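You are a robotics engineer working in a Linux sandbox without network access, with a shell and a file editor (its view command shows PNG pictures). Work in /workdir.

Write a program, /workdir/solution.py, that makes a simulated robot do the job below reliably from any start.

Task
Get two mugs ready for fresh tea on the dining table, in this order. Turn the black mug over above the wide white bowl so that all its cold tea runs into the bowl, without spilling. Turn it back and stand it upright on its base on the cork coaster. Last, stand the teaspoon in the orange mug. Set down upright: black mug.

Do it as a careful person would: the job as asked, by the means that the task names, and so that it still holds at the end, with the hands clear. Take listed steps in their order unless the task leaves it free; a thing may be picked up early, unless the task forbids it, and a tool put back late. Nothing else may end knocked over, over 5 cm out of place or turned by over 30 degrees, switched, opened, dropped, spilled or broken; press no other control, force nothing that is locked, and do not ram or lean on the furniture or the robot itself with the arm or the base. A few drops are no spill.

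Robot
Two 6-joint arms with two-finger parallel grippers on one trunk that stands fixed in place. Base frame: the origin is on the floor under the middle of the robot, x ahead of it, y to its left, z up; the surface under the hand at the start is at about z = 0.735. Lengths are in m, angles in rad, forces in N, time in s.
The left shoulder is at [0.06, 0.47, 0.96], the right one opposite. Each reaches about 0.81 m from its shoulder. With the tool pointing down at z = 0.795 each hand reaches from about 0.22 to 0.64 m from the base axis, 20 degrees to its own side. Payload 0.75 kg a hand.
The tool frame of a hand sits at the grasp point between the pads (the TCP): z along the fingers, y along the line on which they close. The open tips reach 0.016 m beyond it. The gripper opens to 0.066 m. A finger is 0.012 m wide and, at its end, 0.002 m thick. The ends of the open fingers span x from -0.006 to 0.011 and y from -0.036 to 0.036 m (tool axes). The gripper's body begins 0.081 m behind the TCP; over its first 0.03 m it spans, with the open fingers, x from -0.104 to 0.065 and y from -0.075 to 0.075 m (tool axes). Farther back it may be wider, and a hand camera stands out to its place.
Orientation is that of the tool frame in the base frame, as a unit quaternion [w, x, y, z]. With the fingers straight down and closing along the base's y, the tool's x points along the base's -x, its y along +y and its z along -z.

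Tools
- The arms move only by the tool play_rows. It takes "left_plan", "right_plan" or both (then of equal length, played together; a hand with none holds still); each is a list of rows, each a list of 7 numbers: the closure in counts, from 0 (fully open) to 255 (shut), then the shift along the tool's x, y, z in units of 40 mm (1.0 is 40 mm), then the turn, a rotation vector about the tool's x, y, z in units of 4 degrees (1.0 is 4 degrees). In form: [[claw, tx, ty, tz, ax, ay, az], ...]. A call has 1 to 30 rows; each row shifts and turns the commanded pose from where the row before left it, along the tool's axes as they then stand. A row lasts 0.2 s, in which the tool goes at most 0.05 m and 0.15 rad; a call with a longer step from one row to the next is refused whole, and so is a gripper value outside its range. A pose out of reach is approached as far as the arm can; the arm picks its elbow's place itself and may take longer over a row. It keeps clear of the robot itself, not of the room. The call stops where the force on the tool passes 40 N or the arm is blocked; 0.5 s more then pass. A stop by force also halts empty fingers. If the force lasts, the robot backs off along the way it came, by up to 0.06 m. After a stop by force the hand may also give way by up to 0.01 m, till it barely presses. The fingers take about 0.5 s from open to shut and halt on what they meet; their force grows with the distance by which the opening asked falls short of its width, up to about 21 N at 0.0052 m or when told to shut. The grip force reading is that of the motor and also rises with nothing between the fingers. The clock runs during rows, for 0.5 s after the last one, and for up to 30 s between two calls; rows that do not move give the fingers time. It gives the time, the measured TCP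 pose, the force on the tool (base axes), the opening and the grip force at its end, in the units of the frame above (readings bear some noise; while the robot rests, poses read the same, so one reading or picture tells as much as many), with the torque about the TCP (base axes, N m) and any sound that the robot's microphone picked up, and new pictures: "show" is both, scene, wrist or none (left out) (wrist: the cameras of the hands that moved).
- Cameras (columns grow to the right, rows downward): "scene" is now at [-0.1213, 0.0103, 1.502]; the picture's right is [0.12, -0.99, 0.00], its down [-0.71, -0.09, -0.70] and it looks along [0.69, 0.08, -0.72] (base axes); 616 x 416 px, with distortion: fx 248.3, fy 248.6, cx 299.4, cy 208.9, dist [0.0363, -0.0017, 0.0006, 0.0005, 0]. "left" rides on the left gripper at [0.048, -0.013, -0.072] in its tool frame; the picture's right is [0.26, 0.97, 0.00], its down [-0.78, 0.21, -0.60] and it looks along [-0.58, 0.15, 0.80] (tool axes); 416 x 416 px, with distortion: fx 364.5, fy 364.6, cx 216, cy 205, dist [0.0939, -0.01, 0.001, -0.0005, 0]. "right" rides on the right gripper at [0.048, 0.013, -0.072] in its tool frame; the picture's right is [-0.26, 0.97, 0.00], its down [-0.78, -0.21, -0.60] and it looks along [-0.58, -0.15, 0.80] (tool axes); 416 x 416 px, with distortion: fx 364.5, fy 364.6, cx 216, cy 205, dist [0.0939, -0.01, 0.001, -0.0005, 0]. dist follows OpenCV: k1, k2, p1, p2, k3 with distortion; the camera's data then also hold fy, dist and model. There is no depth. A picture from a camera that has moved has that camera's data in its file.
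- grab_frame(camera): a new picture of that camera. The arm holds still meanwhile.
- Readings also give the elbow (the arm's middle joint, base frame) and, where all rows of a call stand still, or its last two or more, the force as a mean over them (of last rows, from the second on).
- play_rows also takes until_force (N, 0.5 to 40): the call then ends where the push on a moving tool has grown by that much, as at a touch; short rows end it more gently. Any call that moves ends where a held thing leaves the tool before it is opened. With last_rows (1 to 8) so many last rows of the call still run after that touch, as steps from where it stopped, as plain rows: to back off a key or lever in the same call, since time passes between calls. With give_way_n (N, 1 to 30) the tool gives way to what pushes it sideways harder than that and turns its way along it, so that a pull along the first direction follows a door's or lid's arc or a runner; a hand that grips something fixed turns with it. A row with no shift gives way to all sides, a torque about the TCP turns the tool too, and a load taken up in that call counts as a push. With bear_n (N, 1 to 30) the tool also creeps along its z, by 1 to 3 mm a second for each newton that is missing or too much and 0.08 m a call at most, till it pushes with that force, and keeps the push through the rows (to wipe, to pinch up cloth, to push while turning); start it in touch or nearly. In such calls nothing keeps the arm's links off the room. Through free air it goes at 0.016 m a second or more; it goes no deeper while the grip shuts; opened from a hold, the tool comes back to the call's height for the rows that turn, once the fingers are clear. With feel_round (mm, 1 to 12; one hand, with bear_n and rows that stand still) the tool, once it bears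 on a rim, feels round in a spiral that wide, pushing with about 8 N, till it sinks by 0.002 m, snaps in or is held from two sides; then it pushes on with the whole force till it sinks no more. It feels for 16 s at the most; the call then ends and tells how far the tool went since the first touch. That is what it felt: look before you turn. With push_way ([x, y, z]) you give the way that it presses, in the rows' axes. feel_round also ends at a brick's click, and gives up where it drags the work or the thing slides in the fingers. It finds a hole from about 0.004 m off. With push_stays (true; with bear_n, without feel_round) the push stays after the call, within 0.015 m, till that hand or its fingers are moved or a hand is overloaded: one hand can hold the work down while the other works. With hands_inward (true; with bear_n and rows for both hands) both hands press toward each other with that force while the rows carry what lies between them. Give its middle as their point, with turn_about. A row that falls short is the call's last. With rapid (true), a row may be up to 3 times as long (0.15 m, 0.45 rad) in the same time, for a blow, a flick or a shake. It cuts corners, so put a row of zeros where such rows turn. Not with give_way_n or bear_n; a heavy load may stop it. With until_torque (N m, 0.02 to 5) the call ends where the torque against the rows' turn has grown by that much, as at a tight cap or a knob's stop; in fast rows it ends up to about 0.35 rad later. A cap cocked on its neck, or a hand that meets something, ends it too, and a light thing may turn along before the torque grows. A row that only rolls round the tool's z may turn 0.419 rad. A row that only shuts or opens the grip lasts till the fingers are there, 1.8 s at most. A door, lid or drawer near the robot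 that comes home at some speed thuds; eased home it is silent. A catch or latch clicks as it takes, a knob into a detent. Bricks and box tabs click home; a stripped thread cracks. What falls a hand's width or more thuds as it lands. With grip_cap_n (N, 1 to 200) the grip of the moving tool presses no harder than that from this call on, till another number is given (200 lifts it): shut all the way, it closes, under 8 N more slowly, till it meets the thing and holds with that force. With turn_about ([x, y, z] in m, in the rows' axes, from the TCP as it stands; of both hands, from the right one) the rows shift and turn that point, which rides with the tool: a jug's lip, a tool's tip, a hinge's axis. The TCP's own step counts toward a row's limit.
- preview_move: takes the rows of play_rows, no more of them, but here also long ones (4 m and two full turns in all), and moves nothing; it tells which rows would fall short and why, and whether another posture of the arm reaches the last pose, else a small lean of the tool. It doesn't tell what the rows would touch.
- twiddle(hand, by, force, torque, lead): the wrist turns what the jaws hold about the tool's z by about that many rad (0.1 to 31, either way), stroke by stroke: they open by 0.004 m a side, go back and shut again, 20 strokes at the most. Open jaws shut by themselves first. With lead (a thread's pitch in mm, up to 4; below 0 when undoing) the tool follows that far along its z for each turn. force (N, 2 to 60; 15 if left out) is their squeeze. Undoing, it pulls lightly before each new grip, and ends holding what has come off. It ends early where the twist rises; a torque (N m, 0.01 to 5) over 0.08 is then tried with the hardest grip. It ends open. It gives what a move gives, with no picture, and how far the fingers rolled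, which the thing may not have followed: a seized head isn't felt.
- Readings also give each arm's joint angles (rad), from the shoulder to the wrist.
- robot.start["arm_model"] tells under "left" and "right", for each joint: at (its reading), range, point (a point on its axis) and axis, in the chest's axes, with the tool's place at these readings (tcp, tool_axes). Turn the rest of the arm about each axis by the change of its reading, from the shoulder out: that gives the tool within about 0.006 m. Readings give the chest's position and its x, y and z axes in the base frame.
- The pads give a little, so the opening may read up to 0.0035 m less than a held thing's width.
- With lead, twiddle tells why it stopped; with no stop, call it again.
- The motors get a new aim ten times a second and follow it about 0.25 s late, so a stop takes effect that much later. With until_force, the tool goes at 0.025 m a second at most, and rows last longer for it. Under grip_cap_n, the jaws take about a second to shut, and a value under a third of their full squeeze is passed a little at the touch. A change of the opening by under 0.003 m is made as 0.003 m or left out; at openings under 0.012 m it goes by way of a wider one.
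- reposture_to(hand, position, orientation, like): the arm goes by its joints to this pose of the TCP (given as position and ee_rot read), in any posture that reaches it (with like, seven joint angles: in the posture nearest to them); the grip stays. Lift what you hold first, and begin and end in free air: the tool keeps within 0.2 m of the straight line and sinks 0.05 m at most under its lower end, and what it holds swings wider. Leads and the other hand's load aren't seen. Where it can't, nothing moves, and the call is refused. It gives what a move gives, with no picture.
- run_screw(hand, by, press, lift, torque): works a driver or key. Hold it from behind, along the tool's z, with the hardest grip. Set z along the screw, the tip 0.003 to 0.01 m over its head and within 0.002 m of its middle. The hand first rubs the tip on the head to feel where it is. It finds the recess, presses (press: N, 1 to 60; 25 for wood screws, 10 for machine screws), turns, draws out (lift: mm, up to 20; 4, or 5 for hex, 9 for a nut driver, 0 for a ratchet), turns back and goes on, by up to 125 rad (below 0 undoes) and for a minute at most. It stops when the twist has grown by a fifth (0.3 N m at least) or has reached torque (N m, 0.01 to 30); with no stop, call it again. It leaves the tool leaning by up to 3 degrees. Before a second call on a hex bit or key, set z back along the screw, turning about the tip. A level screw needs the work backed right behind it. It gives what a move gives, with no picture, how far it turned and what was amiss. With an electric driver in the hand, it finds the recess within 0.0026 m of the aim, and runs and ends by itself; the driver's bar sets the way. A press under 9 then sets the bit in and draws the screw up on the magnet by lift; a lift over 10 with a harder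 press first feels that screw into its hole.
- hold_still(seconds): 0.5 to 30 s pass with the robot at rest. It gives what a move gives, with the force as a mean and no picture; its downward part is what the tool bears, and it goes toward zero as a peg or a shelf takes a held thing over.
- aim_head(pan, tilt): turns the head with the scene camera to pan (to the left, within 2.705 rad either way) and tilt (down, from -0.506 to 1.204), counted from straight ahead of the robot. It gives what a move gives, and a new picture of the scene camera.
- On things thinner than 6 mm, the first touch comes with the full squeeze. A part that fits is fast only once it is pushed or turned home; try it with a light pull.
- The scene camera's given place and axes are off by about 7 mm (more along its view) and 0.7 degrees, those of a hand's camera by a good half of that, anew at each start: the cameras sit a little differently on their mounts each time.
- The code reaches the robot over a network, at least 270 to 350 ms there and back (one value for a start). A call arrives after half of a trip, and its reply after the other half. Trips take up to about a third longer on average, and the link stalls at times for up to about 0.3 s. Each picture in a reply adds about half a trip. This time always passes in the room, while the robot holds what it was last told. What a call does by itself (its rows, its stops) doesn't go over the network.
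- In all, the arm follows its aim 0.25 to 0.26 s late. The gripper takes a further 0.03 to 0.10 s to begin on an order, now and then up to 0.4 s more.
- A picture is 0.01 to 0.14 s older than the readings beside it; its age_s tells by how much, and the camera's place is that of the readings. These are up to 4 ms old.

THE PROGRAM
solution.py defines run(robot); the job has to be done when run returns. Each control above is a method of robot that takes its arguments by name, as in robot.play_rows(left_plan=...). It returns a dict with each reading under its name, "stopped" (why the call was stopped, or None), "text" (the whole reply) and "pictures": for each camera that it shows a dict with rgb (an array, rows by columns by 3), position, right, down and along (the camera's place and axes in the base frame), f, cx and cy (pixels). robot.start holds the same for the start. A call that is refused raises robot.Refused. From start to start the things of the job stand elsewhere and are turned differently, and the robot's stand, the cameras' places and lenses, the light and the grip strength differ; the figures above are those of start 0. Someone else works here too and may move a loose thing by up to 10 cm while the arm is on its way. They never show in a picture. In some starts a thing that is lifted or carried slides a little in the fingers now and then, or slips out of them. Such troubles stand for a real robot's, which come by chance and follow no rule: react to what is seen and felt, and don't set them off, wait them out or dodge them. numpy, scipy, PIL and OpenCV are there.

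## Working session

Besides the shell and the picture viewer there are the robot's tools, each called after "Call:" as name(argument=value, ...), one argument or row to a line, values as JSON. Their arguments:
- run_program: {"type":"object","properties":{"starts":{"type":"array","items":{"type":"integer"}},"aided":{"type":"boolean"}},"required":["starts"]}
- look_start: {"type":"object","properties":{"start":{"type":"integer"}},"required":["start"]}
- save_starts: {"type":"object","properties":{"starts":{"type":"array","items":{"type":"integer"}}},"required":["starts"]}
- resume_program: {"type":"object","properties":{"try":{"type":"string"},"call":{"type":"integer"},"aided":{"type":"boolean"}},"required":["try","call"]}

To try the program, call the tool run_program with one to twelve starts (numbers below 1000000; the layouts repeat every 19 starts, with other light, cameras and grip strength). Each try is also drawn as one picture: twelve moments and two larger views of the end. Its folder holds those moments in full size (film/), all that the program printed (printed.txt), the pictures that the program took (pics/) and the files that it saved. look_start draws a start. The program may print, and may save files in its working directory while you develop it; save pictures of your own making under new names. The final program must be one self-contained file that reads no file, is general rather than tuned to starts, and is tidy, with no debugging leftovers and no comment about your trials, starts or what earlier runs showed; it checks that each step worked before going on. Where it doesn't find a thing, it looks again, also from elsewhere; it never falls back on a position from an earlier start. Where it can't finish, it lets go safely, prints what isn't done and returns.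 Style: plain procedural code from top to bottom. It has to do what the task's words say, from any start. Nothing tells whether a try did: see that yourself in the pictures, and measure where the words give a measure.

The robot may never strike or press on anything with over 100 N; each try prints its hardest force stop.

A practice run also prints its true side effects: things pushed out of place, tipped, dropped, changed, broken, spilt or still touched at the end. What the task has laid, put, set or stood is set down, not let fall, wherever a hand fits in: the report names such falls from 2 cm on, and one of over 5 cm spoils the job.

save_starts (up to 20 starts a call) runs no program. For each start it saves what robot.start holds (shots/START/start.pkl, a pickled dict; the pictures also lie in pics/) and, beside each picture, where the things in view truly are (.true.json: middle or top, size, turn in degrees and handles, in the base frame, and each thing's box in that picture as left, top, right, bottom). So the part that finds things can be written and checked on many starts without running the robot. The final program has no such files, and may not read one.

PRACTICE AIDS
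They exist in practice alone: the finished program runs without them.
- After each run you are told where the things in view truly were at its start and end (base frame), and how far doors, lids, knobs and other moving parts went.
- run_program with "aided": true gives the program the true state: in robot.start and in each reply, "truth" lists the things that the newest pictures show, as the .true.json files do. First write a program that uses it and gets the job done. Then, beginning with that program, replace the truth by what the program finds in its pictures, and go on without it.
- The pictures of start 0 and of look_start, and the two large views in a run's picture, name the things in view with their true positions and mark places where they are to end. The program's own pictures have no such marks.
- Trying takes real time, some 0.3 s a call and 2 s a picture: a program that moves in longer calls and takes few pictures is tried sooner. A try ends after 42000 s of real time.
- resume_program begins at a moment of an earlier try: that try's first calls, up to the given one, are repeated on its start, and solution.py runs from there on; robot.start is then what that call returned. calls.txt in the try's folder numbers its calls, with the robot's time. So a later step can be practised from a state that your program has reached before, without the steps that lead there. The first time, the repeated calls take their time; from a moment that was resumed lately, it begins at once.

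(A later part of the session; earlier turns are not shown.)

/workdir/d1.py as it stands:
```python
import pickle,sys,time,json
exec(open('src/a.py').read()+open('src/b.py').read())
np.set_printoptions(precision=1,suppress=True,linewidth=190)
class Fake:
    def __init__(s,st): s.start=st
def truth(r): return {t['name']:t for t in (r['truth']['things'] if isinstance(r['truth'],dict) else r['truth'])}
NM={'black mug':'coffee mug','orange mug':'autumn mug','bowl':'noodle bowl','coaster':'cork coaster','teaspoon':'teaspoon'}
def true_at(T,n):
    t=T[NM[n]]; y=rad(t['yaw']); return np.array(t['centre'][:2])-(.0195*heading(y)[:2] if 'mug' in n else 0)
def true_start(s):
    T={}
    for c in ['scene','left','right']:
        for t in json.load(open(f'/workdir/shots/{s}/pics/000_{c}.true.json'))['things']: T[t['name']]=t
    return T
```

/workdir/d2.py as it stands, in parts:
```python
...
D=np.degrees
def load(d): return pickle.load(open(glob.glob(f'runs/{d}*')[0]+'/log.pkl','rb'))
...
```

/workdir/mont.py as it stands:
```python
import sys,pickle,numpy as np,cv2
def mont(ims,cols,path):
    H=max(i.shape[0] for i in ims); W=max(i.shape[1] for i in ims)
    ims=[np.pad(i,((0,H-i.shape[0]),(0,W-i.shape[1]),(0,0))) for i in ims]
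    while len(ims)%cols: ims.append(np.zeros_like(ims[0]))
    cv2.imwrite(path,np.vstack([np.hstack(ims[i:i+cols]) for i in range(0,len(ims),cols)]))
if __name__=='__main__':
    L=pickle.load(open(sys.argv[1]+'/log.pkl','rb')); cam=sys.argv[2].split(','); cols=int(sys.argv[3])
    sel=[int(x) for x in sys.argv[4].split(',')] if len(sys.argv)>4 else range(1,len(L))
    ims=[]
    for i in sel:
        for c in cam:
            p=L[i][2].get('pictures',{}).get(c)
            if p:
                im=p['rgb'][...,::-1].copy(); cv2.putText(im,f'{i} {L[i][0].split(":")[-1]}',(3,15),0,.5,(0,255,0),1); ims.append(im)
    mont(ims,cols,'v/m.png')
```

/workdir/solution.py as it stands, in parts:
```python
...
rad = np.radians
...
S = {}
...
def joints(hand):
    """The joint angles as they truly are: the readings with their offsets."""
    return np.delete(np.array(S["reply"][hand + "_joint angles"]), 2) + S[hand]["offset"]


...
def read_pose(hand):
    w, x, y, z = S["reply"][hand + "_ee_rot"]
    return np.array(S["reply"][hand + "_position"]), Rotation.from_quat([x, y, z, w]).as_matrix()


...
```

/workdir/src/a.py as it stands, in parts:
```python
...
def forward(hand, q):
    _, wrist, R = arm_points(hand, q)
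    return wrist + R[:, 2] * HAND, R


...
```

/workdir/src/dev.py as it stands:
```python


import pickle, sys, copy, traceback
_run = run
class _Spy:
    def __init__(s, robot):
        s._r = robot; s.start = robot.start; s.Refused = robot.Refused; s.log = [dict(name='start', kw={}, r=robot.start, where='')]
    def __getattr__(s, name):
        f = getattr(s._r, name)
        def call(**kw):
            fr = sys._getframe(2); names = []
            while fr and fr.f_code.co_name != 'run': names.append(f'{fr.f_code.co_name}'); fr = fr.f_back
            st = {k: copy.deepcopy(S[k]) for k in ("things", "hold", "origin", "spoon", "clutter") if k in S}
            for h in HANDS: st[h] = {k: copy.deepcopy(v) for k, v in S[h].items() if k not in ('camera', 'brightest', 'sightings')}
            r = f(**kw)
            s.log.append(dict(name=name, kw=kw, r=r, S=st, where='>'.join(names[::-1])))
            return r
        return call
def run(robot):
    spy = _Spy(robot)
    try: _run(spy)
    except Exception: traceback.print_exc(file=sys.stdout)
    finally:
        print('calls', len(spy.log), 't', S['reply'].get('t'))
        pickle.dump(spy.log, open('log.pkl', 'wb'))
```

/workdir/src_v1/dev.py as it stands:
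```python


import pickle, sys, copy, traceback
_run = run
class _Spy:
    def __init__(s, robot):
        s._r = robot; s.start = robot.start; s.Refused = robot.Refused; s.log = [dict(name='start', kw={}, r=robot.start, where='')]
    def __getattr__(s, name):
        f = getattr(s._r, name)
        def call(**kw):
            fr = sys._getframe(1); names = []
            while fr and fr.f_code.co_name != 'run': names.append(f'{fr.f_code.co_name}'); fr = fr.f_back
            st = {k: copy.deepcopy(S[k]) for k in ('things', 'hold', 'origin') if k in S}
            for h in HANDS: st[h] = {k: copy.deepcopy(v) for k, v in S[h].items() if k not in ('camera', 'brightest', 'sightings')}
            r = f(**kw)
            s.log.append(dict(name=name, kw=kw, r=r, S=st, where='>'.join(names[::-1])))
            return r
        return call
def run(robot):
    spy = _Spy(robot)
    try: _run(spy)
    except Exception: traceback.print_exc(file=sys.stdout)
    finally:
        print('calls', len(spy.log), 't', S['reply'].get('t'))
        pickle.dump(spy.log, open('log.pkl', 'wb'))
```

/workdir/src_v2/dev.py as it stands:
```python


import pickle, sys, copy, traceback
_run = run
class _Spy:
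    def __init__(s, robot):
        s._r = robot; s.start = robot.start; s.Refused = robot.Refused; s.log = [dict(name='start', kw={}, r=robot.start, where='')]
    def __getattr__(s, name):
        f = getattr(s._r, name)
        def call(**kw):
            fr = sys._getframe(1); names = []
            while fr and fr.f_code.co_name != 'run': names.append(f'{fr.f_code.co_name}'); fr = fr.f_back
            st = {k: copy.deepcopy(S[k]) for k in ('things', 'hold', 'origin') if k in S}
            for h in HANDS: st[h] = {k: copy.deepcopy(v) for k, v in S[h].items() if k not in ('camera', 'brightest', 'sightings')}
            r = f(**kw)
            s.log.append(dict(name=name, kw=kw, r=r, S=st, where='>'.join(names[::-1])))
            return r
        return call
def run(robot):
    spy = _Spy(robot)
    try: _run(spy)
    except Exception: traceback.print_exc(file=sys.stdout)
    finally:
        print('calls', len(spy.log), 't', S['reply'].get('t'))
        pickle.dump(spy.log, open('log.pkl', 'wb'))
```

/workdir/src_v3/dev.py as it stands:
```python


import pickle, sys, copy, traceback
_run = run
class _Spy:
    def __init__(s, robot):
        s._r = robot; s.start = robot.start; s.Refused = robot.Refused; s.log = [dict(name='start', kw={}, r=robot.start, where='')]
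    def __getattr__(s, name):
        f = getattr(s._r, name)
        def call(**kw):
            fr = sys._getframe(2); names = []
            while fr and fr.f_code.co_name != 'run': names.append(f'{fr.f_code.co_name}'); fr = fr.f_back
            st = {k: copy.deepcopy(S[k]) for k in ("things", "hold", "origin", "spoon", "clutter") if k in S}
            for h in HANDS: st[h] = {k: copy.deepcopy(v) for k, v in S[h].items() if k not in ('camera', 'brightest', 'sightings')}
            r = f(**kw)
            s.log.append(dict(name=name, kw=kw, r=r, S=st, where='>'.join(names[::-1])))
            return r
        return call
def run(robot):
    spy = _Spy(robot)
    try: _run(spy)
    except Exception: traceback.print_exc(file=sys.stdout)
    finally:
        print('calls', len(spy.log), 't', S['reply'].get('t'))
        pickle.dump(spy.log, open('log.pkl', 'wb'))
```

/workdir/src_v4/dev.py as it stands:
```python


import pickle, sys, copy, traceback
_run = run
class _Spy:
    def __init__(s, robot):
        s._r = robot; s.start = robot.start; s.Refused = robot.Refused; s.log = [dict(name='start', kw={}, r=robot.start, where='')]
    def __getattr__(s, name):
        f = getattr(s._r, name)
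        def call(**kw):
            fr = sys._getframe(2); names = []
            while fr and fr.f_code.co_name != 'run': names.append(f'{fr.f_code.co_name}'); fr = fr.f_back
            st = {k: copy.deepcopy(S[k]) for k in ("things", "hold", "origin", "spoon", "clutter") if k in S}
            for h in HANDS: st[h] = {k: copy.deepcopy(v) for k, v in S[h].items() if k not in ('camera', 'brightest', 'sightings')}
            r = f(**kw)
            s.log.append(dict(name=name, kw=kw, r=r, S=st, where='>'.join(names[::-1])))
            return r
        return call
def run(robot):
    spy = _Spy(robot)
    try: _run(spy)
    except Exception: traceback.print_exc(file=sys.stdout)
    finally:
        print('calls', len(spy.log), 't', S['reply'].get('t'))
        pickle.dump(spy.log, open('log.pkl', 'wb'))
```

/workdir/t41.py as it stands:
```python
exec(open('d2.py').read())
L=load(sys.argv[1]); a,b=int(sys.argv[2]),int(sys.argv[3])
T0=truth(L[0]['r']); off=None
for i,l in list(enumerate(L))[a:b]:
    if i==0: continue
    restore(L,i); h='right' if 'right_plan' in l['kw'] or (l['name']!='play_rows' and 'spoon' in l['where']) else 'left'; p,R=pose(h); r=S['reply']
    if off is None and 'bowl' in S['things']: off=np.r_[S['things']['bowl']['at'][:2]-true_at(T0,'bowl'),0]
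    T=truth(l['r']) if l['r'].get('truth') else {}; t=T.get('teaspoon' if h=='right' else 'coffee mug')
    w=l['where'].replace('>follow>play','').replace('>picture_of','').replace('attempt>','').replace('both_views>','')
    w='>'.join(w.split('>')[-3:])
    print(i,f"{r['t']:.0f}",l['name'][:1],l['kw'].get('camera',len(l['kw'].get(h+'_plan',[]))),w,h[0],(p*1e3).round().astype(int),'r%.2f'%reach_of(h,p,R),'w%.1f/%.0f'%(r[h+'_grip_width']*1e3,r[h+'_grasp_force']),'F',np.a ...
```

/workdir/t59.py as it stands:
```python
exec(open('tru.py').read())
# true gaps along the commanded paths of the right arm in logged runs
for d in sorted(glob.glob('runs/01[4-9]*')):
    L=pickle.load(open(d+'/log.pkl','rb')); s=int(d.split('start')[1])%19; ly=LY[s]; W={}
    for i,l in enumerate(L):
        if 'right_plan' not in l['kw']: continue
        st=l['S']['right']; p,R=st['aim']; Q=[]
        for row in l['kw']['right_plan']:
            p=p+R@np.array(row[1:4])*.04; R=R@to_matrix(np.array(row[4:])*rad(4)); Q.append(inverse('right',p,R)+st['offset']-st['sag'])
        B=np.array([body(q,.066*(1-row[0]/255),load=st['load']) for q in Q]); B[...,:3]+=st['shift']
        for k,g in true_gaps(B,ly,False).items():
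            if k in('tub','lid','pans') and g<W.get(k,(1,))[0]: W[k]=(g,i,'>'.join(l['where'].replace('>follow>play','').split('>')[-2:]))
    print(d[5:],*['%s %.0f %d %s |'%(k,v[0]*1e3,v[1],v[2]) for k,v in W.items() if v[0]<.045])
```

```bash
cd /workdir; python t41.py 018_start17 58 140 | cut -c1-170 | grep -v " g "; sed -i "s#runs/01\[4-9\]\*#runs/'+sys.argv[1]+'*#" t59.py; python t59.py 018
```

```text
58 109 p 1 put_mug_on_coaster>set_mug_down>lower_to_touch l [620 320 821] r0.55 w4.5/32 F [ 4 -1  6] T [611 273 789] y-61 t 3 
59 110 p 1 put_mug_on_coaster>set_mug_down>lower_to_touch l [622 322 820] r0.55 w4.5/33 F [14 -2 10] T [613 273 790] y-60 t 3 
60 111 p 1 set_mug_down>lower_to_touch>relax l [622 322 820] r0.55 w4.5/33 F [ 9 -1 -2] T [613 273 790] y-60 t 3 
61 112 p 3 release>set_claw>play l [621 320 818] r0.55 w32.5/0 F [22 -6 -3] T [613 270 787] y-60 t 0 
62 114 p 5 set_mug_down>release>go_straight l [619 320 879] r0.56 w32.5/0 F [ 0 -2 -8] T [613 270 787] y-60 t 0 
63 117 p 7 park>rise>go_straight l [ 583  331 1003] r0.56 w32.5/0 F [ 4 -2 -7] T [613 270 787] y-60 t 0 
64 122 p 23 park>swing>turn_joints l [ 264  474 1154] r0.45 w65.4/0 F [11 -2  7] T [613 270 787] y-60 t 0 
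67 128 p 15 park>swing>turn_joints r [ 267 -471 1151] r0.45 w65.9/0 F [ 2  1 -8] T [ 397 -205  740] y-137 t 0 
69 133 p 16 watch>swing>turn_joints l [ 319  132 1011] r0.45 w65.4/0 F [-7 11 -3] T [613 270 787] y-60 t 0 
72 140 p 13 pick_up_spoon>swing>turn_joints r [ 379 -180 1028] r0.52 w65.9/0 F [-13 -11  -5] T [ 397 -205  740] y-137 t 0 
74 143 p 6 stand_spoon>pick_up_spoon>go_straight r [ 382 -186  890] r0.46 w65.9/0 F [2 2 5] T [ 397 -205  740] y-137 t 0 
77 146 p 4 stand_spoon>pick_up_spoon>go_straight r [ 379 -186  792] r0.44 w65.9/0 F [2 1 5] T [ 397 -205  740] y-137 t 0 
80 150 p 4 stand_spoon>pick_up_spoon>go_straight r [ 380 -187  757] r0.44 w38.1/0 F [0 1 6] T [ 397 -205  740] y-137 t 0 
81 151 p 1 stand_spoon>pick_up_spoon>lower_to_touch r [ 380 -189  754] r0.44 w38.1/0 F [-6 -3  5] T [ 397 -205  740] y-137 t 0 
82 152 p 1 stand_spoon>pick_up_spoon>lower_to_touch r [ 380 -189  752] r0.44 w38.1/0 F [-13  -8   4] T [ 397 -205  740] y-137 t 0 
83 153 p 1 stand_spoon>pick_up_spoon>lower_to_touch r [ 381 -188  752] r0.44 w37.9/0 F [-8 -5  7] T [ 397 -205  740] y-137 t 0 
84 154 p 1 stand_spoon>pick_up_spoon>lower_to_touch r [ 382 -188  752] r0.44 w38.7/3 F [-4 -3 12] T [ 397 -205  740] y-137 t 0 
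85 155 p 1 pick_up_spoon>lower_to_touch>relax r [ 381 -188  752] r0.44 w38.1/0 F [-3 -2 -3] T [ 397 -205  740] y-137 t 0 
86 157 p 3 pick_up_spoon>set_claw>play r [ 381 -188  752] r0.44 w11.4/33 F [-1  1  0] T [ 396 -206  741] y-136 t 1 
87 158 p 5 stand_spoon>pick_up_spoon>go_straight r [ 382 -190  803] r0.44 w11.4/33 F [ -2  -2 -10] T [ 397 -207  791] y-136 t 1 
88 162 p 12 lay_spoon_down>rise>go_straight r [ 383 -190 1031] r0.52 w11.4/33 F [ 0  1 -9] T [ 397 -208 1021] y-137 t 1 
89 164 p 3 lay_spoon_down>swing>turn_joints r [ 342 -239 1033] r0.46 w11.4/33 F [14 10  5] T [ 356 -256 1022] y-136 t 1 
90 166 p 10 stand_spoon>lay_spoon_down>go_straight r [ 341 -242  788] r0.38 w11.4/33 F [2 2 4] T [ 356 -258  777] y-137 t 1 
91 168 p 3 stand_spoon>lay_spoon_down>go_straight r [ 343 -240  762] r0.38 w11.4/33 F [3 0 6] T [ 358 -257  750] y-137 t 0 
92 169 p 1 stand_spoon>lay_spoon_down>lower_to_touch r [ 342 -241  760] r0.38 w11.4/33 F [4 1 5] T [ 357 -258  748] y-137 t 0 
93 170 p 1 stand_spoon>lay_spoon_down>lower_to_touch r [ 341 -242  756] r0.38 w11.4/33 F [-4 -3  6] T [ 355 -259  744] y-137 t 1 
94 171 p 1 stand_spoon>lay_spoon_down>lower_to_touch r [ 340 -242  755] r0.38 w11.4/33 F [-7 -2  5] T [ 355 -259  743] y-137 t 1 
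95 172 p 1 stand_spoon>lay_spoon_down>lower_to_touch r [ 341 -242  752] r0.38 w11.4/33 F [-9 -8  7] T [ 355 -259  741] y-137 t 1 
96 173 p 1 stand_spoon>lay_spoon_down>lower_to_touch r [ 342 -241  752] r0.38 w11.4/33 F [-12  -6  12] T [ 357 -258  741] y-137 t 1 
97 174 p 1 lay_spoon_down>lower_to_touch>relax r [ 342 -241  752] r0.38 w11.4/33 F [ 3  2 -4] T [ 357 -258  741] y-137 t 1 
98 176 p 3 release>set_claw>play r [ 342 -242  752] r0.38 w32.3/0 F [1 0 0] T [ 357 -258  740] y-137 t 0 
99 178 p 5 lay_spoon_down>release>go_straight r [ 341 -243  813] r0.38 w32.3/0 F [ -1   0 -10] T [ 357 -258  740] y-137 t 0 
100 181 p 10 park>rise>go_straight r [ 341 -245  999] r0.44 w32.3/0 F [-1  1 -8] T [ 357 -258  740] y-137 t 0 
101 184 p 13 park>swing>turn_joints r [ 269 -471 1152] r0.45 w65.9/0 F [ 1  1 -9] T [ 357 -258  740] y-137 t 0 
103 191 p 15 pick_up_spoon>swing>turn_joints r [ 322 -214 1030] r0.46 w65.9/0 F [ -9 -11  -5] T [ 357 -258  740] y-137 t 0 
105 194 p 6 stand_spoon>pick_up_spoon>go_straight r [ 322 -220  893] r0.39 w65.9/0 F [1 2 6] T [ 357 -258  740] y-137 t 0 
108 197 p 5 stand_spoon>pick_up_spoon>go_straight r [ 316 -216  793] r0.37 w65.9/0 F [3 2 6] T [ 357 -258  740] y-137 t 0 
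111 201 p 4 stand_spoon>pick_up_spoon>go_straight r [ 322 -220  760] r0.37 w38.1/0 F [-8 -7  6] T [ 357 -258  740] y-137 t 0 
112 202 p 1 stand_spoon>pick_up_spoon>lower_to_touch r [ 325 -217  758] r0.38 w38.1/0 F [-7 -8  6] T [ 357 -258  740] y-137 t 0 
113 203 p 1 stand_spoon>pick_up_spoon>lower_to_touch r [ 325 -216  757] r0.38 w38.1/0 F [3 3 5] T [ 357 -258  740] y-137 t 0 
114 204 p 1 stand_spoon>pick_up_spoon>lower_to_touch r [ 324 -217  754] r0.37 w38.1/0 F [3 3 5] T [ 357 -258  740] y-137 t 0 
115 205 p 1 stand_spoon>pick_up_spoon>lower_to_touch r [ 324 -217  753] r0.37 w38.1/1 F [ 1  0 12] T [ 357 -258  740] y-137 t 0 
116 206 p 1 pick_up_spoon>lower_to_touch>relax r [ 324 -217  754] r0.38 w38.1/0 F [-5 -7 -2] T [ 357 -258  740] y-137 t 0 
117 208 p 3 pick_up_spoon>set_claw>play r [ 324 -216  754] r0.38 w13.4/33 F [1 2 1] T [ 358 -256  741] y-139 t 0 
118 210 p 5 stand_spoon>pick_up_spoon>go_straight r [ 321 -217  804] r0.38 w13.4/32 F [ 6  7 -9] T [ 355 -257  791] y-139 t 0 
119 213 p 12 stand_spoon>rise>go_straight r [ 321 -217 1031] r0.46 w13.4/33 F [ 0  1 -9] T [ 354 -259 1017] y-139 t 1 
120 219 p 28 stand_spoon>swing>turn_joints r [ 563 -204 1057] r0.53 w13.4/33 F [-16 -13  -4] T [ 565 -209 1003] y63 t 78 
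121 221 p 4 stand_spoon>go_straight r [ 625 -239  994] r0.54 w13.4/33 F [-18 -11   0] T [ 626 -243  940] y63 t 78 
124 225 p 7 stand_spoon>go_straight r [ 623 -240  918] r0.52 w13.4/33 F [4 3 5] T [ 625 -244  865] y63 t 78 
125 227 p 7 stand_spoon>go_straight r [ 623 -238  868] r0.52 w13.4/33 F [-5 -4  5] T [ 624 -243  814] y63 t 78 
126 229 p 3 release>set_claw>play r [ 623 -238  868] r0.52 w32.5/0 F [-1 -2  0] T [ 626 -237  797] y68 t 57 
127 232 p 7 stand_spoon>release>go_straight r [ 567 -210  910] r0.50 w32.5/0 F [16 12 -8] T [ 626 -237  797] y68 t 57 
128 234 p 5 park>rise>go_straight r [ 565 -209 1001] r0.51 w32.5/0 F [ 0 -1 -8] T [ 626 -237  797] y68 t 57 
129 239 p 24 park>swing>turn_joints r [ 267 -472 1151] r0.45 w65.4/0 F [11  0  8] T [ 626 -237  797] y68 t 57 
131 242 h 0 put_everything_down>recover l [ 319  129 1007] r0.45 w65.4/0 F [ 0  1 -1] T [613 270 787] y-60 t 0 
132 243 p 1 put_everything_down>recover>relax l [ 319  129 1007] r0.45 w65.4/0 F [ 6 -6  1] T [613 270 787] y-60 t 0 
133 245 p 3 recover>set_claw>play l [ 319  129 1007] r0.45 w65.4/0 F [ 5 -4  1] T [613 270 787] y-60 t 0 
134 246 p 1 put_everything_down>recover>relax r [ 265 -474 1151] r0.45 w65.4/0 F [-6  1 -7] T [ 626 -237  797] y68 t 57 
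135 247 p 3 recover>set_claw>play r [ 265 -474 1151] r0.45 w65.4/0 F [-4  2 -5] T [ 626 -237  797] y68 t 57 
136 251 p 14 park>swing>turn_joints l [ 265  468 1150] r0.45 w65.4/0 F [11 -2  8] T [613 270 787] y-60 t 0 
137 252 p 1 park>swing>turn_joints r [ 272 -472 1147] r0.45 w65.4/0 F [-10   0 -12] T [ 626 -237  797] y68 t 57 
018_start13
018_start17 lid 32 121 stand_spoon>go_straight |
018_start5
018_start6 tub 23 75 rise>go_straight |
```

View /workdir/runs/018_start17/film.png

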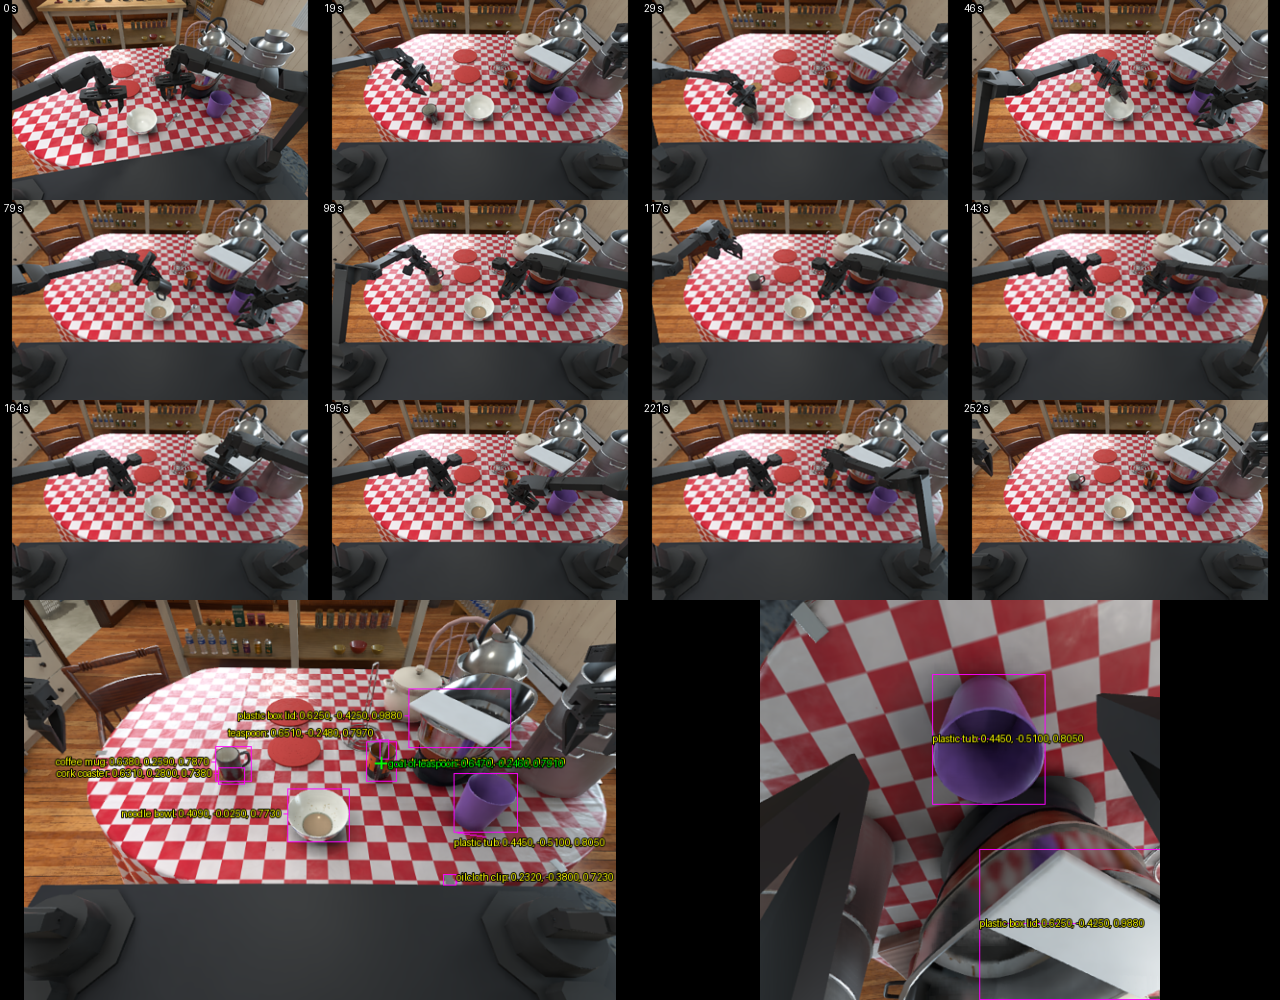

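```bash
cd /workdir; cat > src/faultA.py <<'EOF'


_find, _tip, _turn = find, tip_mug, turn_joints
F = dict(tip=0, back=0, blind={"teaspoon": 4, "black mug": 4, "coaster": 4, "orange mug": 4, "bowl": 4})
def find(name, views, near=False):
    if F["blind"].get(name, 0) and len(views) == 1 and views[0]["rgb"].shape[1] > 500:
        F["blind"][name] -= 1
        return None
    t = _find(name, views, near)
    if len(views) == 1 and views[0]["rgb"].shape[1] < 500: print("wrist find", name, t and (t["at"].round(3), round(float(t["score"]), 2)))
    return t
def tip_mug(path, tilts, angle, rate):
    if abs(angle - rad(112)) < .01 and not F["tip"]:
        F["tip"] = 1; _tip(path, tilts, rad(90), rate)
        S["left"].update(aim=read_pose("left"), sag=np.zeros(6), lean=np.zeros(6)); raise RuntimeError("test: mid pour")
    _tip(path, tilts, angle, rate)
def turn_joints(hand, end, step=0.06):
    if sys._getframe(1).f_code.co_name == "turn_back":
        F["back"] += 1
        if F["back"] == 2:
            _turn(hand, (joints(hand) + end) / 2, step)
            S["left"].update(aim=read_pose("left"), sag=np.zeros(6), lean=np.zeros(6)); raise RuntimeError("test: mid turn back")
    _turn(hand, end, step)
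EOF
cat src/{a,b,c,d,e}.py src/dev.py src/faultA.py > solution.py
```

```text
(no output)
```

Call:
run_program(
  starts=[10,7],
  aided=true,
)

```text
start 10: the program ran to its end; ended at 315 s after 186 calls; force stops 0; side effects: none; picture: runs/019_start10/film.png
truly, at the start (base frame, m): coffee mug middle [0.327, 0.149, 0.781], turned -150.0 degrees; noodle bowl middle [0.537, -0.02, 0.773], turned 26.0 degrees; cork coaster middle [0.53, 0.204, 0.738], turned -59.0 degrees; teaspoon middle [0.298, -0.297, 0.74], turned -167.0 degrees; autumn mug middle [0.558, -0.231, 0.788], turned -72.0 degrees; plastic box lid middle [0.625, -0.425, 0.988], turned 130.0 degrees; oilcloth clip middle [0.232, -0.38, 0.723], turned 90.0 degrees
truly, at the end (base frame, m): coffee mug middle [0.538, 0.181, 0.787], turned -74.0 degrees; noodle bowl middle [0.537, -0.02, 0.773], turned 26.0 degrees; cork coaster middle [0.531, 0.203, 0.738], turned -59.0 degrees; teaspoon middle [0.569, -0.232, 0.807], turned 47.0 degrees; autumn mug middle [0.558, -0.231, 0.788], turned -72.0 degrees; plastic box lid middle [0.625, -0.425, 0.988], turned 130.0 degrees; plastic tub middle [0.445, -0.51, 0.805], turned 90.0 degrees; oilcloth clip middle [0.232, -0.38, 0.723], turned 90.0 degrees
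wrist find bowl None
wrist find bowl (array([ 0.557, -0.038,  0.735]), 0.86)
wrist find black mug None
wrist find black mug (array([0.362, 0.136, 0.735]), 0.86)
wrist find orange mug (array([ 0.571, -0.236,  0.735]), 0.9)
wrist find coaster (array([0.547, 0.182, 0.735]), 1.0)
wrist find teaspoon (array([ 0.317, -0.323,  0.735]), 0.67)
Trouble: the left arm was stopped (stopped in row 5 (left hand): the held thing left the tool; the commanded pose is now the measured one)
Trouble: test: mid pour
Trouble: test: mid turn back
The job is done.
calls 187 t 315.0

start 7: the program ran to its end; ended at 290 s after 171 calls; force stops 0; side effects: none; picture: runs/019_start7/film.png
truly, at the start (base frame, m): coffee mug middle [0.311, 0.125, 0.781], turned 106.0 degrees; noodle bowl middle [0.498, 0.035, 0.773], turned 0.0 degrees; cork coaster middle [0.63, 0.262, 0.738], turned 176.0 degrees; teaspoon middle [0.353, -0.274, 0.74], turned -56.0 degrees; autumn mug middle [0.537, -0.208, 0.788], turned -164.0 degrees; plastic box lid middle [0.625, -0.425, 0.988], turned 130.0 degrees; oilcloth clip middle [0.232, -0.38, 0.723], turned 90.0 degrees
truly, at the end (base frame, m): coffee mug middle [0.61, 0.263, 0.787], turned 146.0 degrees; noodle bowl middle [0.498, 0.035, 0.773], turned 0.0 degrees; cork coaster middle [0.631, 0.261, 0.738], turned 176.0 degrees; teaspoon middle [0.565, -0.213, 0.801], turned 43.0 degrees; autumn mug middle [0.537, -0.208, 0.788], turned -164.0 degrees; plastic box lid middle [0.625, -0.425, 0.988], turned 130.0 degrees; plastic tub middle [0.445, -0.51, 0.805], turned 90.0 degrees; oilcloth clip middle [0.232, -0.38, 0.723], turned 90.0 degrees
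wrist find bowl None
wrist find bowl (array([0.494, 0.046, 0.735]), 0.9)
wrist find black mug None
wrist find black mug (array([0.312, 0.117, 0.735]), 0.86)
wrist find orange mug (array([ 0.551, -0.194,  0.735]), 0.76)
wrist find coaster (array([0.625, 0.272, 0.735]), 1.0)
wrist find teaspoon (array([ 0.351, -0.262,  0.735]), 0.69)
Trouble: test: mid pour
Trouble: test: mid turn back
The job is done.
calls 172 t 289.6
```

```bash
cd /workdir; python t41.py 019_start10 1 200 | cut -c1-190 | grep -v " g " | grep -B5 -A6 "held thing"; python t41.py 019_start7 1 200 | cut -c1-150 | grep -v " g " | grep -A24 "begin_pouring>tip_mug"
```

```text
58 91 p 1 empty_mug>pick_up_mug>go_straight l [395 122 861] r0.43 w66.0/0 F [12 -9 -6] T [347 131 781] y-150 t 0 
61 93 p 1 empty_mug>pick_up_mug>go_straight l [394 124 857] r0.43 w32.0/0 F [ 2 -1  7] T [347 131 781] y-150 t 0 
62 94 p 1 empty_mug>pick_up_mug>go_straight l [394 124 852] r0.43 w32.0/0 F [-8  6  3] T [347 131 781] y-150 t 0 
63 96 p 5 empty_mug>pick_up_mug>go_straight l [397 120 815] r0.43 w32.0/0 F [ 3 -2  6] T [347 131 781] y-150 t 0 
64 98 p 3 pick_up_mug>set_claw>play l [396 120 814] r0.43 w7.1/33 F [1 0 7] T [348 132 783] y-152 t 2 
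65 100 p 5 empty_mug>pick_up_mug>go_straight l [398 120 864] r0.43 w0.0/25 F [ 2 -2  1] T [370 125 781] y-141 t 0 in row 5 (left hand): the held thing left the tool; 
66 102 h 0 recover l [397 120 864] r0.43 w0.0/26 F [1 0 1] T [370 125 781] y-141 t 0 
67 103 p 1 recover>relax l [397 120 864] r0.43 w0.0/26 F [ 4 -2  1] T [370 125 781] y-141 t 0 
68 105 p 3 recover>set_claw>play l [398 121 864] r0.43 w38.1/0 F [-2  0 -1] T [370 125 781] y-141 t 0 
69 106 p 1 recover>relax r [ 263 -474 1145] r0.43 w66.0/0 F [-3  2  1] T [ 318 -315  740] y-167 t 0 
70 107 p 3 recover>set_claw>play r [ 264 -474 1144] r0.43 w66.0/0 F [-4  0 -2] T [ 318 -315  740] y-167 t 0 
71 110 p 7 park>rise>go_straight l [398 124 998] r0.48 w38.1/0 F [ 0 -1 -8] T [370 125 781] y-141 t 0 
72 114 p 9 begin_pouring>tip_mug>tip_mug l [512  56 946] r0.54 w6.6/22 F [-16  12  -2] T [500  78 899] y69 t 26 
75 117 p 7 finish_pouring>tip_mug>tip_mug l [525  23 955] r0.54 w6.6/22 F [ 1 -3  3] T [534  40 905] y51 t 46 
76 124 p 27 finish_pouring>tip_mug>tip_mug l [510  16 929] r0.48 w6.6/22 F [ 2 -2  3] T [545  16 891] y39 t 79 
77 126 p 9 finish_pouring>tip_mug>tip_mug l [502  25 923] r0.46 w6.6/22 F [ 2 -3  3] T [543  22 893] y41 t 89 
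78 129 h 0 recover l [502  25 923] r0.46 w6.6/22 F [2 0 3] T [542  22 892] y41 t 89 
79 130 p 1 recover>relax l [501  25 919] r0.46 w6.6/23 F [-8  4  4] T [542  22 889] y41 t 88 
80 131 p 1 recover>relax r [ 242 -239 1011] r0.33 w66.0/0 F [2 4 2] T [ 349 -263  740] y-56 t 0 
81 132 p 3 recover>set_claw>play r [ 242 -240 1012] r0.33 w66.0/0 F [2 5 1] T [ 349 -263  740] y-56 t 0 
82 134 p 8 swing>turn_joints>turn_joints r [ 272 -476 1149] r0.44 w66.0/0 F [ 1 -1 -8] T [ 349 -263  740] y-56 t 0 
83 139 p 18 finish_pouring>tip_mug>tip_mug l [477  38 907] r0.44 w6.6/22 F [ 3 -1  4] T [523  31 894] y49 t 108 
84 142 p 9 finish_pouring>tip_mug>tip_mug l [457  51 949] r0.44 w6.6/22 F [-8  8  8] T [502  53 963] y78 t 134 
85 144 p 7 finish_pouring>tip_mug>tip_mug l [460  44 989] r0.49 w6.6/22 F [-10  10   7] T [ 492   63 1020] y108 t 158 
86 146 h 0 empty_mug>finish_pouring l [462  45 989] r0.49 w6.6/22 F [-10   9   7] T [ 493   63 1020] y108 t 158 
87 148 p 4 turn_back>turn_joints>turn_joints l [ 437   72 1014] r0.49 w6.6/22 F [-2  2  2] T [ 465   96 1046] y107 t 171 
88 150 p 7 turn_back>turn_joints>turn_joints l [ 427   93 1180] r0.49 w6.6/22 F [  0  -1 -12] T [ 448  122 1214] y110 t 173 
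89 152 h 0 recover l [ 427   93 1182] r0.49 w6.6/22 F [  2  -3 -12] T [ 448  122 1216] y110 t 172 
90 153 p 1 recover>relax l [ 426   94 1185] r0.49 w6.6/22 F [  9  -8 -12] T [ 447  123 1218] y110 t 172 
91 154 p 1 recover>relax r [ 271 -477 1152] r0.44 w66.0/0 F [-6  2 -8] T [ 349 -263  740] y-56 t 0 
92 156 p 3 recover>set_claw>play r [ 271 -477 1151] r0.44 w66.0/0 F [-5  1 -6] T [ 349 -263  740] y-56 t 0 
93 157 p 1 swing>turn_joints>turn_joints r [ 272 -470 1146] r0.44 w66.0/0 F [-5 -1 -6] T [ 349 -263  740] y-56 t 0 
94 159 h 0 empty_mug>finish_pouring l [ 426   95 1187] r0.49 w6.6/22 F [  8  -7 -10] T [ 447  124 1220] y110 t 172 
95 160 p 2 turn_back>turn_joints>turn_joints l [ 410  114 1197] r0.49 w6.6/22 F [ 14 -13 -10] T [ 429  146 1229] y108 t 167 
96 162 p 6 turn_back>turn_joints>turn_joints l [ 363  159 1363] r0.50 w6.6/22 F [  3  -2 -11] T [ 375  194 1395] y112 t 159 
97 169 p 30 empty_mug>finish_pouring>turn_back l [ 478   46 1061] r0.50 w5.9/22 F [-3  4 -1] T [ 493   55 1010] y45 t 55 
98 174 p 19 empty_mug>finish_pouring>turn_back l [450 119 984] r0.50 w5.9/22 F [-13  11  -6] T [412 122 947] y111 t 7 
```

```bash
cd /workdir; cat > t62.py <<'EOF'
exec(open('d2.py').read())
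np.set_printoptions(precision=0,suppress=True,linewidth=220)
for d in sorted(glob.glob('runs/01[2-9]*')):
    L=pickle.load(open(d+'/log.pkl','rb')); T0=truth(L[0]['r']); out=[]; mug=[]; r={}; prev=None; pm=None
    for i,l in enumerate(L[:-1]):
        r={**r,**l['r']}
        if i==0 or not l['r'].get('truth') or l['name']!='play_rows': continue
        st=L[i+1]['S']; T=truth(l['r'])
        for h,n in(('right','teaspoon'),('left','coffee mug')):
            if h+'_plan' not in l['kw'] or not len(l['S'][h]['load']) or n not in T or l['r']['stopped'] or not len(st[h]['load']): continue
            q=np.delete(np.array(r[h+'_joint angles']),2)+st[h]['offset']; p,R=forward(h,q); p=p+st[h]['shift']
            off=np.r_[st['things']['bowl']['at'][:2]-true_at(T0,'bowl'),0]; c=R.T@(T[n]['centre']+off-p)
            if h=='right':
                e=c-(st['spoon']['tip']-st['spoon']['way']*.069); out.append((np.linalg.norm(e)*1e3,i,e*1e3,abs(D(np.arcsin(-(R@st['spoon']['way'])[2]))-T[n]['tilt']),r[h+'_grip_width']*1e3))
            else:
                H=st['hold']; e=c-(H['base']+H['up']*.046+H['handle']*.0195); mug.append((np.linalg.norm(e)*1e3,i,e*1e3,abs(D(np.arccos((R@H['up'])[2]))-T[n]['tilt']),r[h+'_grip_width']*1e3))
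    f=lambda o:'%4.1f @%3d %-15s dt %2.0f w %.1f'%(*max(o,key=lambda x:x[0])[:3],max(x[3] for x in o),min(x[4] for x in o)) if o else '-'
    print(d[5:].ljust(12),'spoon',f(out),'| mug',f(mug))
EOF
python t62.py
```

```text
Traceback (most recent call last):
  File "/workdir/t62.py", line 16, in <module>
    H=st['hold']; e=c-(H['base']+H['up']*.046+H['handle']*.0195); mug.append((np.linalg.norm(e)*1e3,i,e*1e3,abs(D(np.arccos((R@H['up'])[2]))-T[n]['tilt']),r[h+'_grip_width']*1e3))
                                              ~^^^^^^^^^^
KeyError: 'handle'
```

```bash
cd /workdir; sed -i 's#runs/01\[2-9\]\*#runs/01[4-9]*#' t62.py; python t62.py
```

```text
014_start11  spoon 10.3 @ 88 [ 4. -5.  8.]   dt  7 w 13.4 | mug 16.4 @ 30 [16.  1. -5.]   dt 18 w 4.9
014_start2   spoon  3.8 @ 84 [ 1. -3.  2.]   dt  1 w 13.9 | mug 15.5 @ 38 [ 8. -7. 11.]   dt 17 w 4.8
014_start5   spoon - | mug 47.9 @ 14 [ -8. -18.  44.] dt 20 w 3.7
014_start7   spoon  6.6 @ 88 [-1. -6. -2.]   dt  1 w 13.5 | mug  7.1 @ 38 [ 2. -6.  3.]   dt  4 w 6.3
015_start0   spoon  8.8 @ 89 [8. 1. 3.]      dt  1 w 13.5 | mug 10.8 @ 30 [ 9.  4. -4.]   dt  9 w 4.7
015_start1   spoon  5.9 @ 87 [-5.  2.  1.]   dt  1 w 13.1 | mug  5.1 @ 33 [ 4. -3.  0.]   dt  4 w 5.4
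015_start3   spoon 15.6 @ 92 [15.  2.  3.]   dt  4 w 12.8 | mug 16.6 @ 33 [16.  2. -0.]   dt 18 w 3.6
015_start4   spoon  5.7 @ 89 [ 5. -3. -0.]   dt  9 w 13.3 | mug  8.5 @ 14 [-6.  6. -3.]   dt  6 w 7.0
015_start5   spoon  5.4 @122 [-1.  4.  4.]   dt 18 w 13.9 | mug 14.2 @ 34 [12.  5.  5.]   dt 17 w 4.1
015_start6   spoon  3.6 @151 [-2. -3.  2.]   dt  1 w 13.7 | mug  3.6 @ 18 [-1. -3.  1.]   dt  6 w 6.2
015_start8   spoon  3.4 @ 83 [ 3. -1.  1.]   dt  8 w 14.1 | mug  5.0 @ 33 [4. 2. 2.]      dt  4 w 6.7
015_start9   spoon  6.8 @ 91 [ 4. -5.  3.]   dt  1 w 13.9 | mug 13.5 @ 39 [ 6. -4. 11.]   dt 16 w 4.9
016_start10  spoon  5.2 @151 [4. 3. 1.]      dt  2 w 13.6 | mug 14.9 @ 32 [14. -1. -4.]   dt 12 w 4.4
016_start12  spoon - | mug 11.6 @ 35 [11.  3.  1.]   dt  7 w 5.7
016_start13  spoon  9.0 @100 [-7.  5.  2.]   dt  0 w 13.9 | mug 13.4 @ 32 [13.  2.  0.]   dt  6 w 7.0
016_start14  spoon  7.7 @109 [7. 2. 2.]      dt 13 w 13.3 | mug 12.2 @ 58 [9. 0. 9.]      dt 13 w 4.8
016_start15  spoon  6.0 @117 [4. 4. 2.]      dt 12 w 13.7 | mug 10.6 @ 53 [10.  3. -0.]   dt 14 w 4.2
016_start16  spoon - | mug 15.8 @ 35 [12. -0. 11.]   dt 14 w 4.4
016_start17  spoon  5.8 @ 91 [-1.  6.  1.]   dt  1 w 14.1 | mug 11.3 @ 32 [11. -1. -2.]   dt 11 w 4.5
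016_start18  spoon  9.2 @ 85 [ 9. -2. -2.]   dt  1 w 13.2 | mug  6.4 @ 56 [-1.  6. -0.]   dt  6 w 6.6
017_start0   spoon  5.9 @ 99 [3. 4. 4.]      dt  1 w 14.1 | mug  8.2 @ 34 [ 8.  2. -3.]   dt  8 w 6.3
017_start12  spoon  5.0 @ 88 [4. 2. 3.]      dt  1 w 13.8 | mug 13.9 @ 27 [13. -5.  2.]   dt  6 w 5.8
017_start16  spoon  7.9 @ 88 [ 8.  1. -1.]   dt  6 w 13.0 | mug 21.9 @ 30 [15. -1. 16.]   dt 25 w 3.5
017_start2   spoon  5.8 @ 91 [5. 2. 1.]      dt  1 w 13.7 | mug  9.2 @ 30 [ 9.  1. -2.]   dt 12 w 4.9
018_start13  spoon  7.5 @ 85 [4. 6. 1.]      dt  1 w 13.7 | mug  9.9 @ 27 [ 9. -3.  1.]   dt  6 w 5.6
018_start17  spoon  7.7 @124 [5. 6. 1.]      dt  2 w 11.4 | mug 13.2 @ 31 [13. -1. -1.]   dt 12 w 4.5
018_start5   spoon 10.0 @ 89 [8. 4. 5.]      dt 21 w 13.3 | mug 20.2 @ 34 [20.  3.  0.]   dt 26 w 3.7
018_start6   spoon 11.6 @ 91 [11.  2. -4.]   dt  1 w 13.2 | mug  9.4 @ 31 [ 3. -8.  4.]   dt  4 w 6.2
019_start10  spoon 16.9 @173 [16.  2.  5.]   dt  9 w 12.2 | mug 14.4 @116 [13.  2. -6.]   dt 15 w 4.1
019_start7   spoon  3.6 @149 [3. 2. 0.]      dt  1 w 13.5 | mug  8.6 @ 84 [ 8.  3. -3.]   dt  9 w 5.9
```

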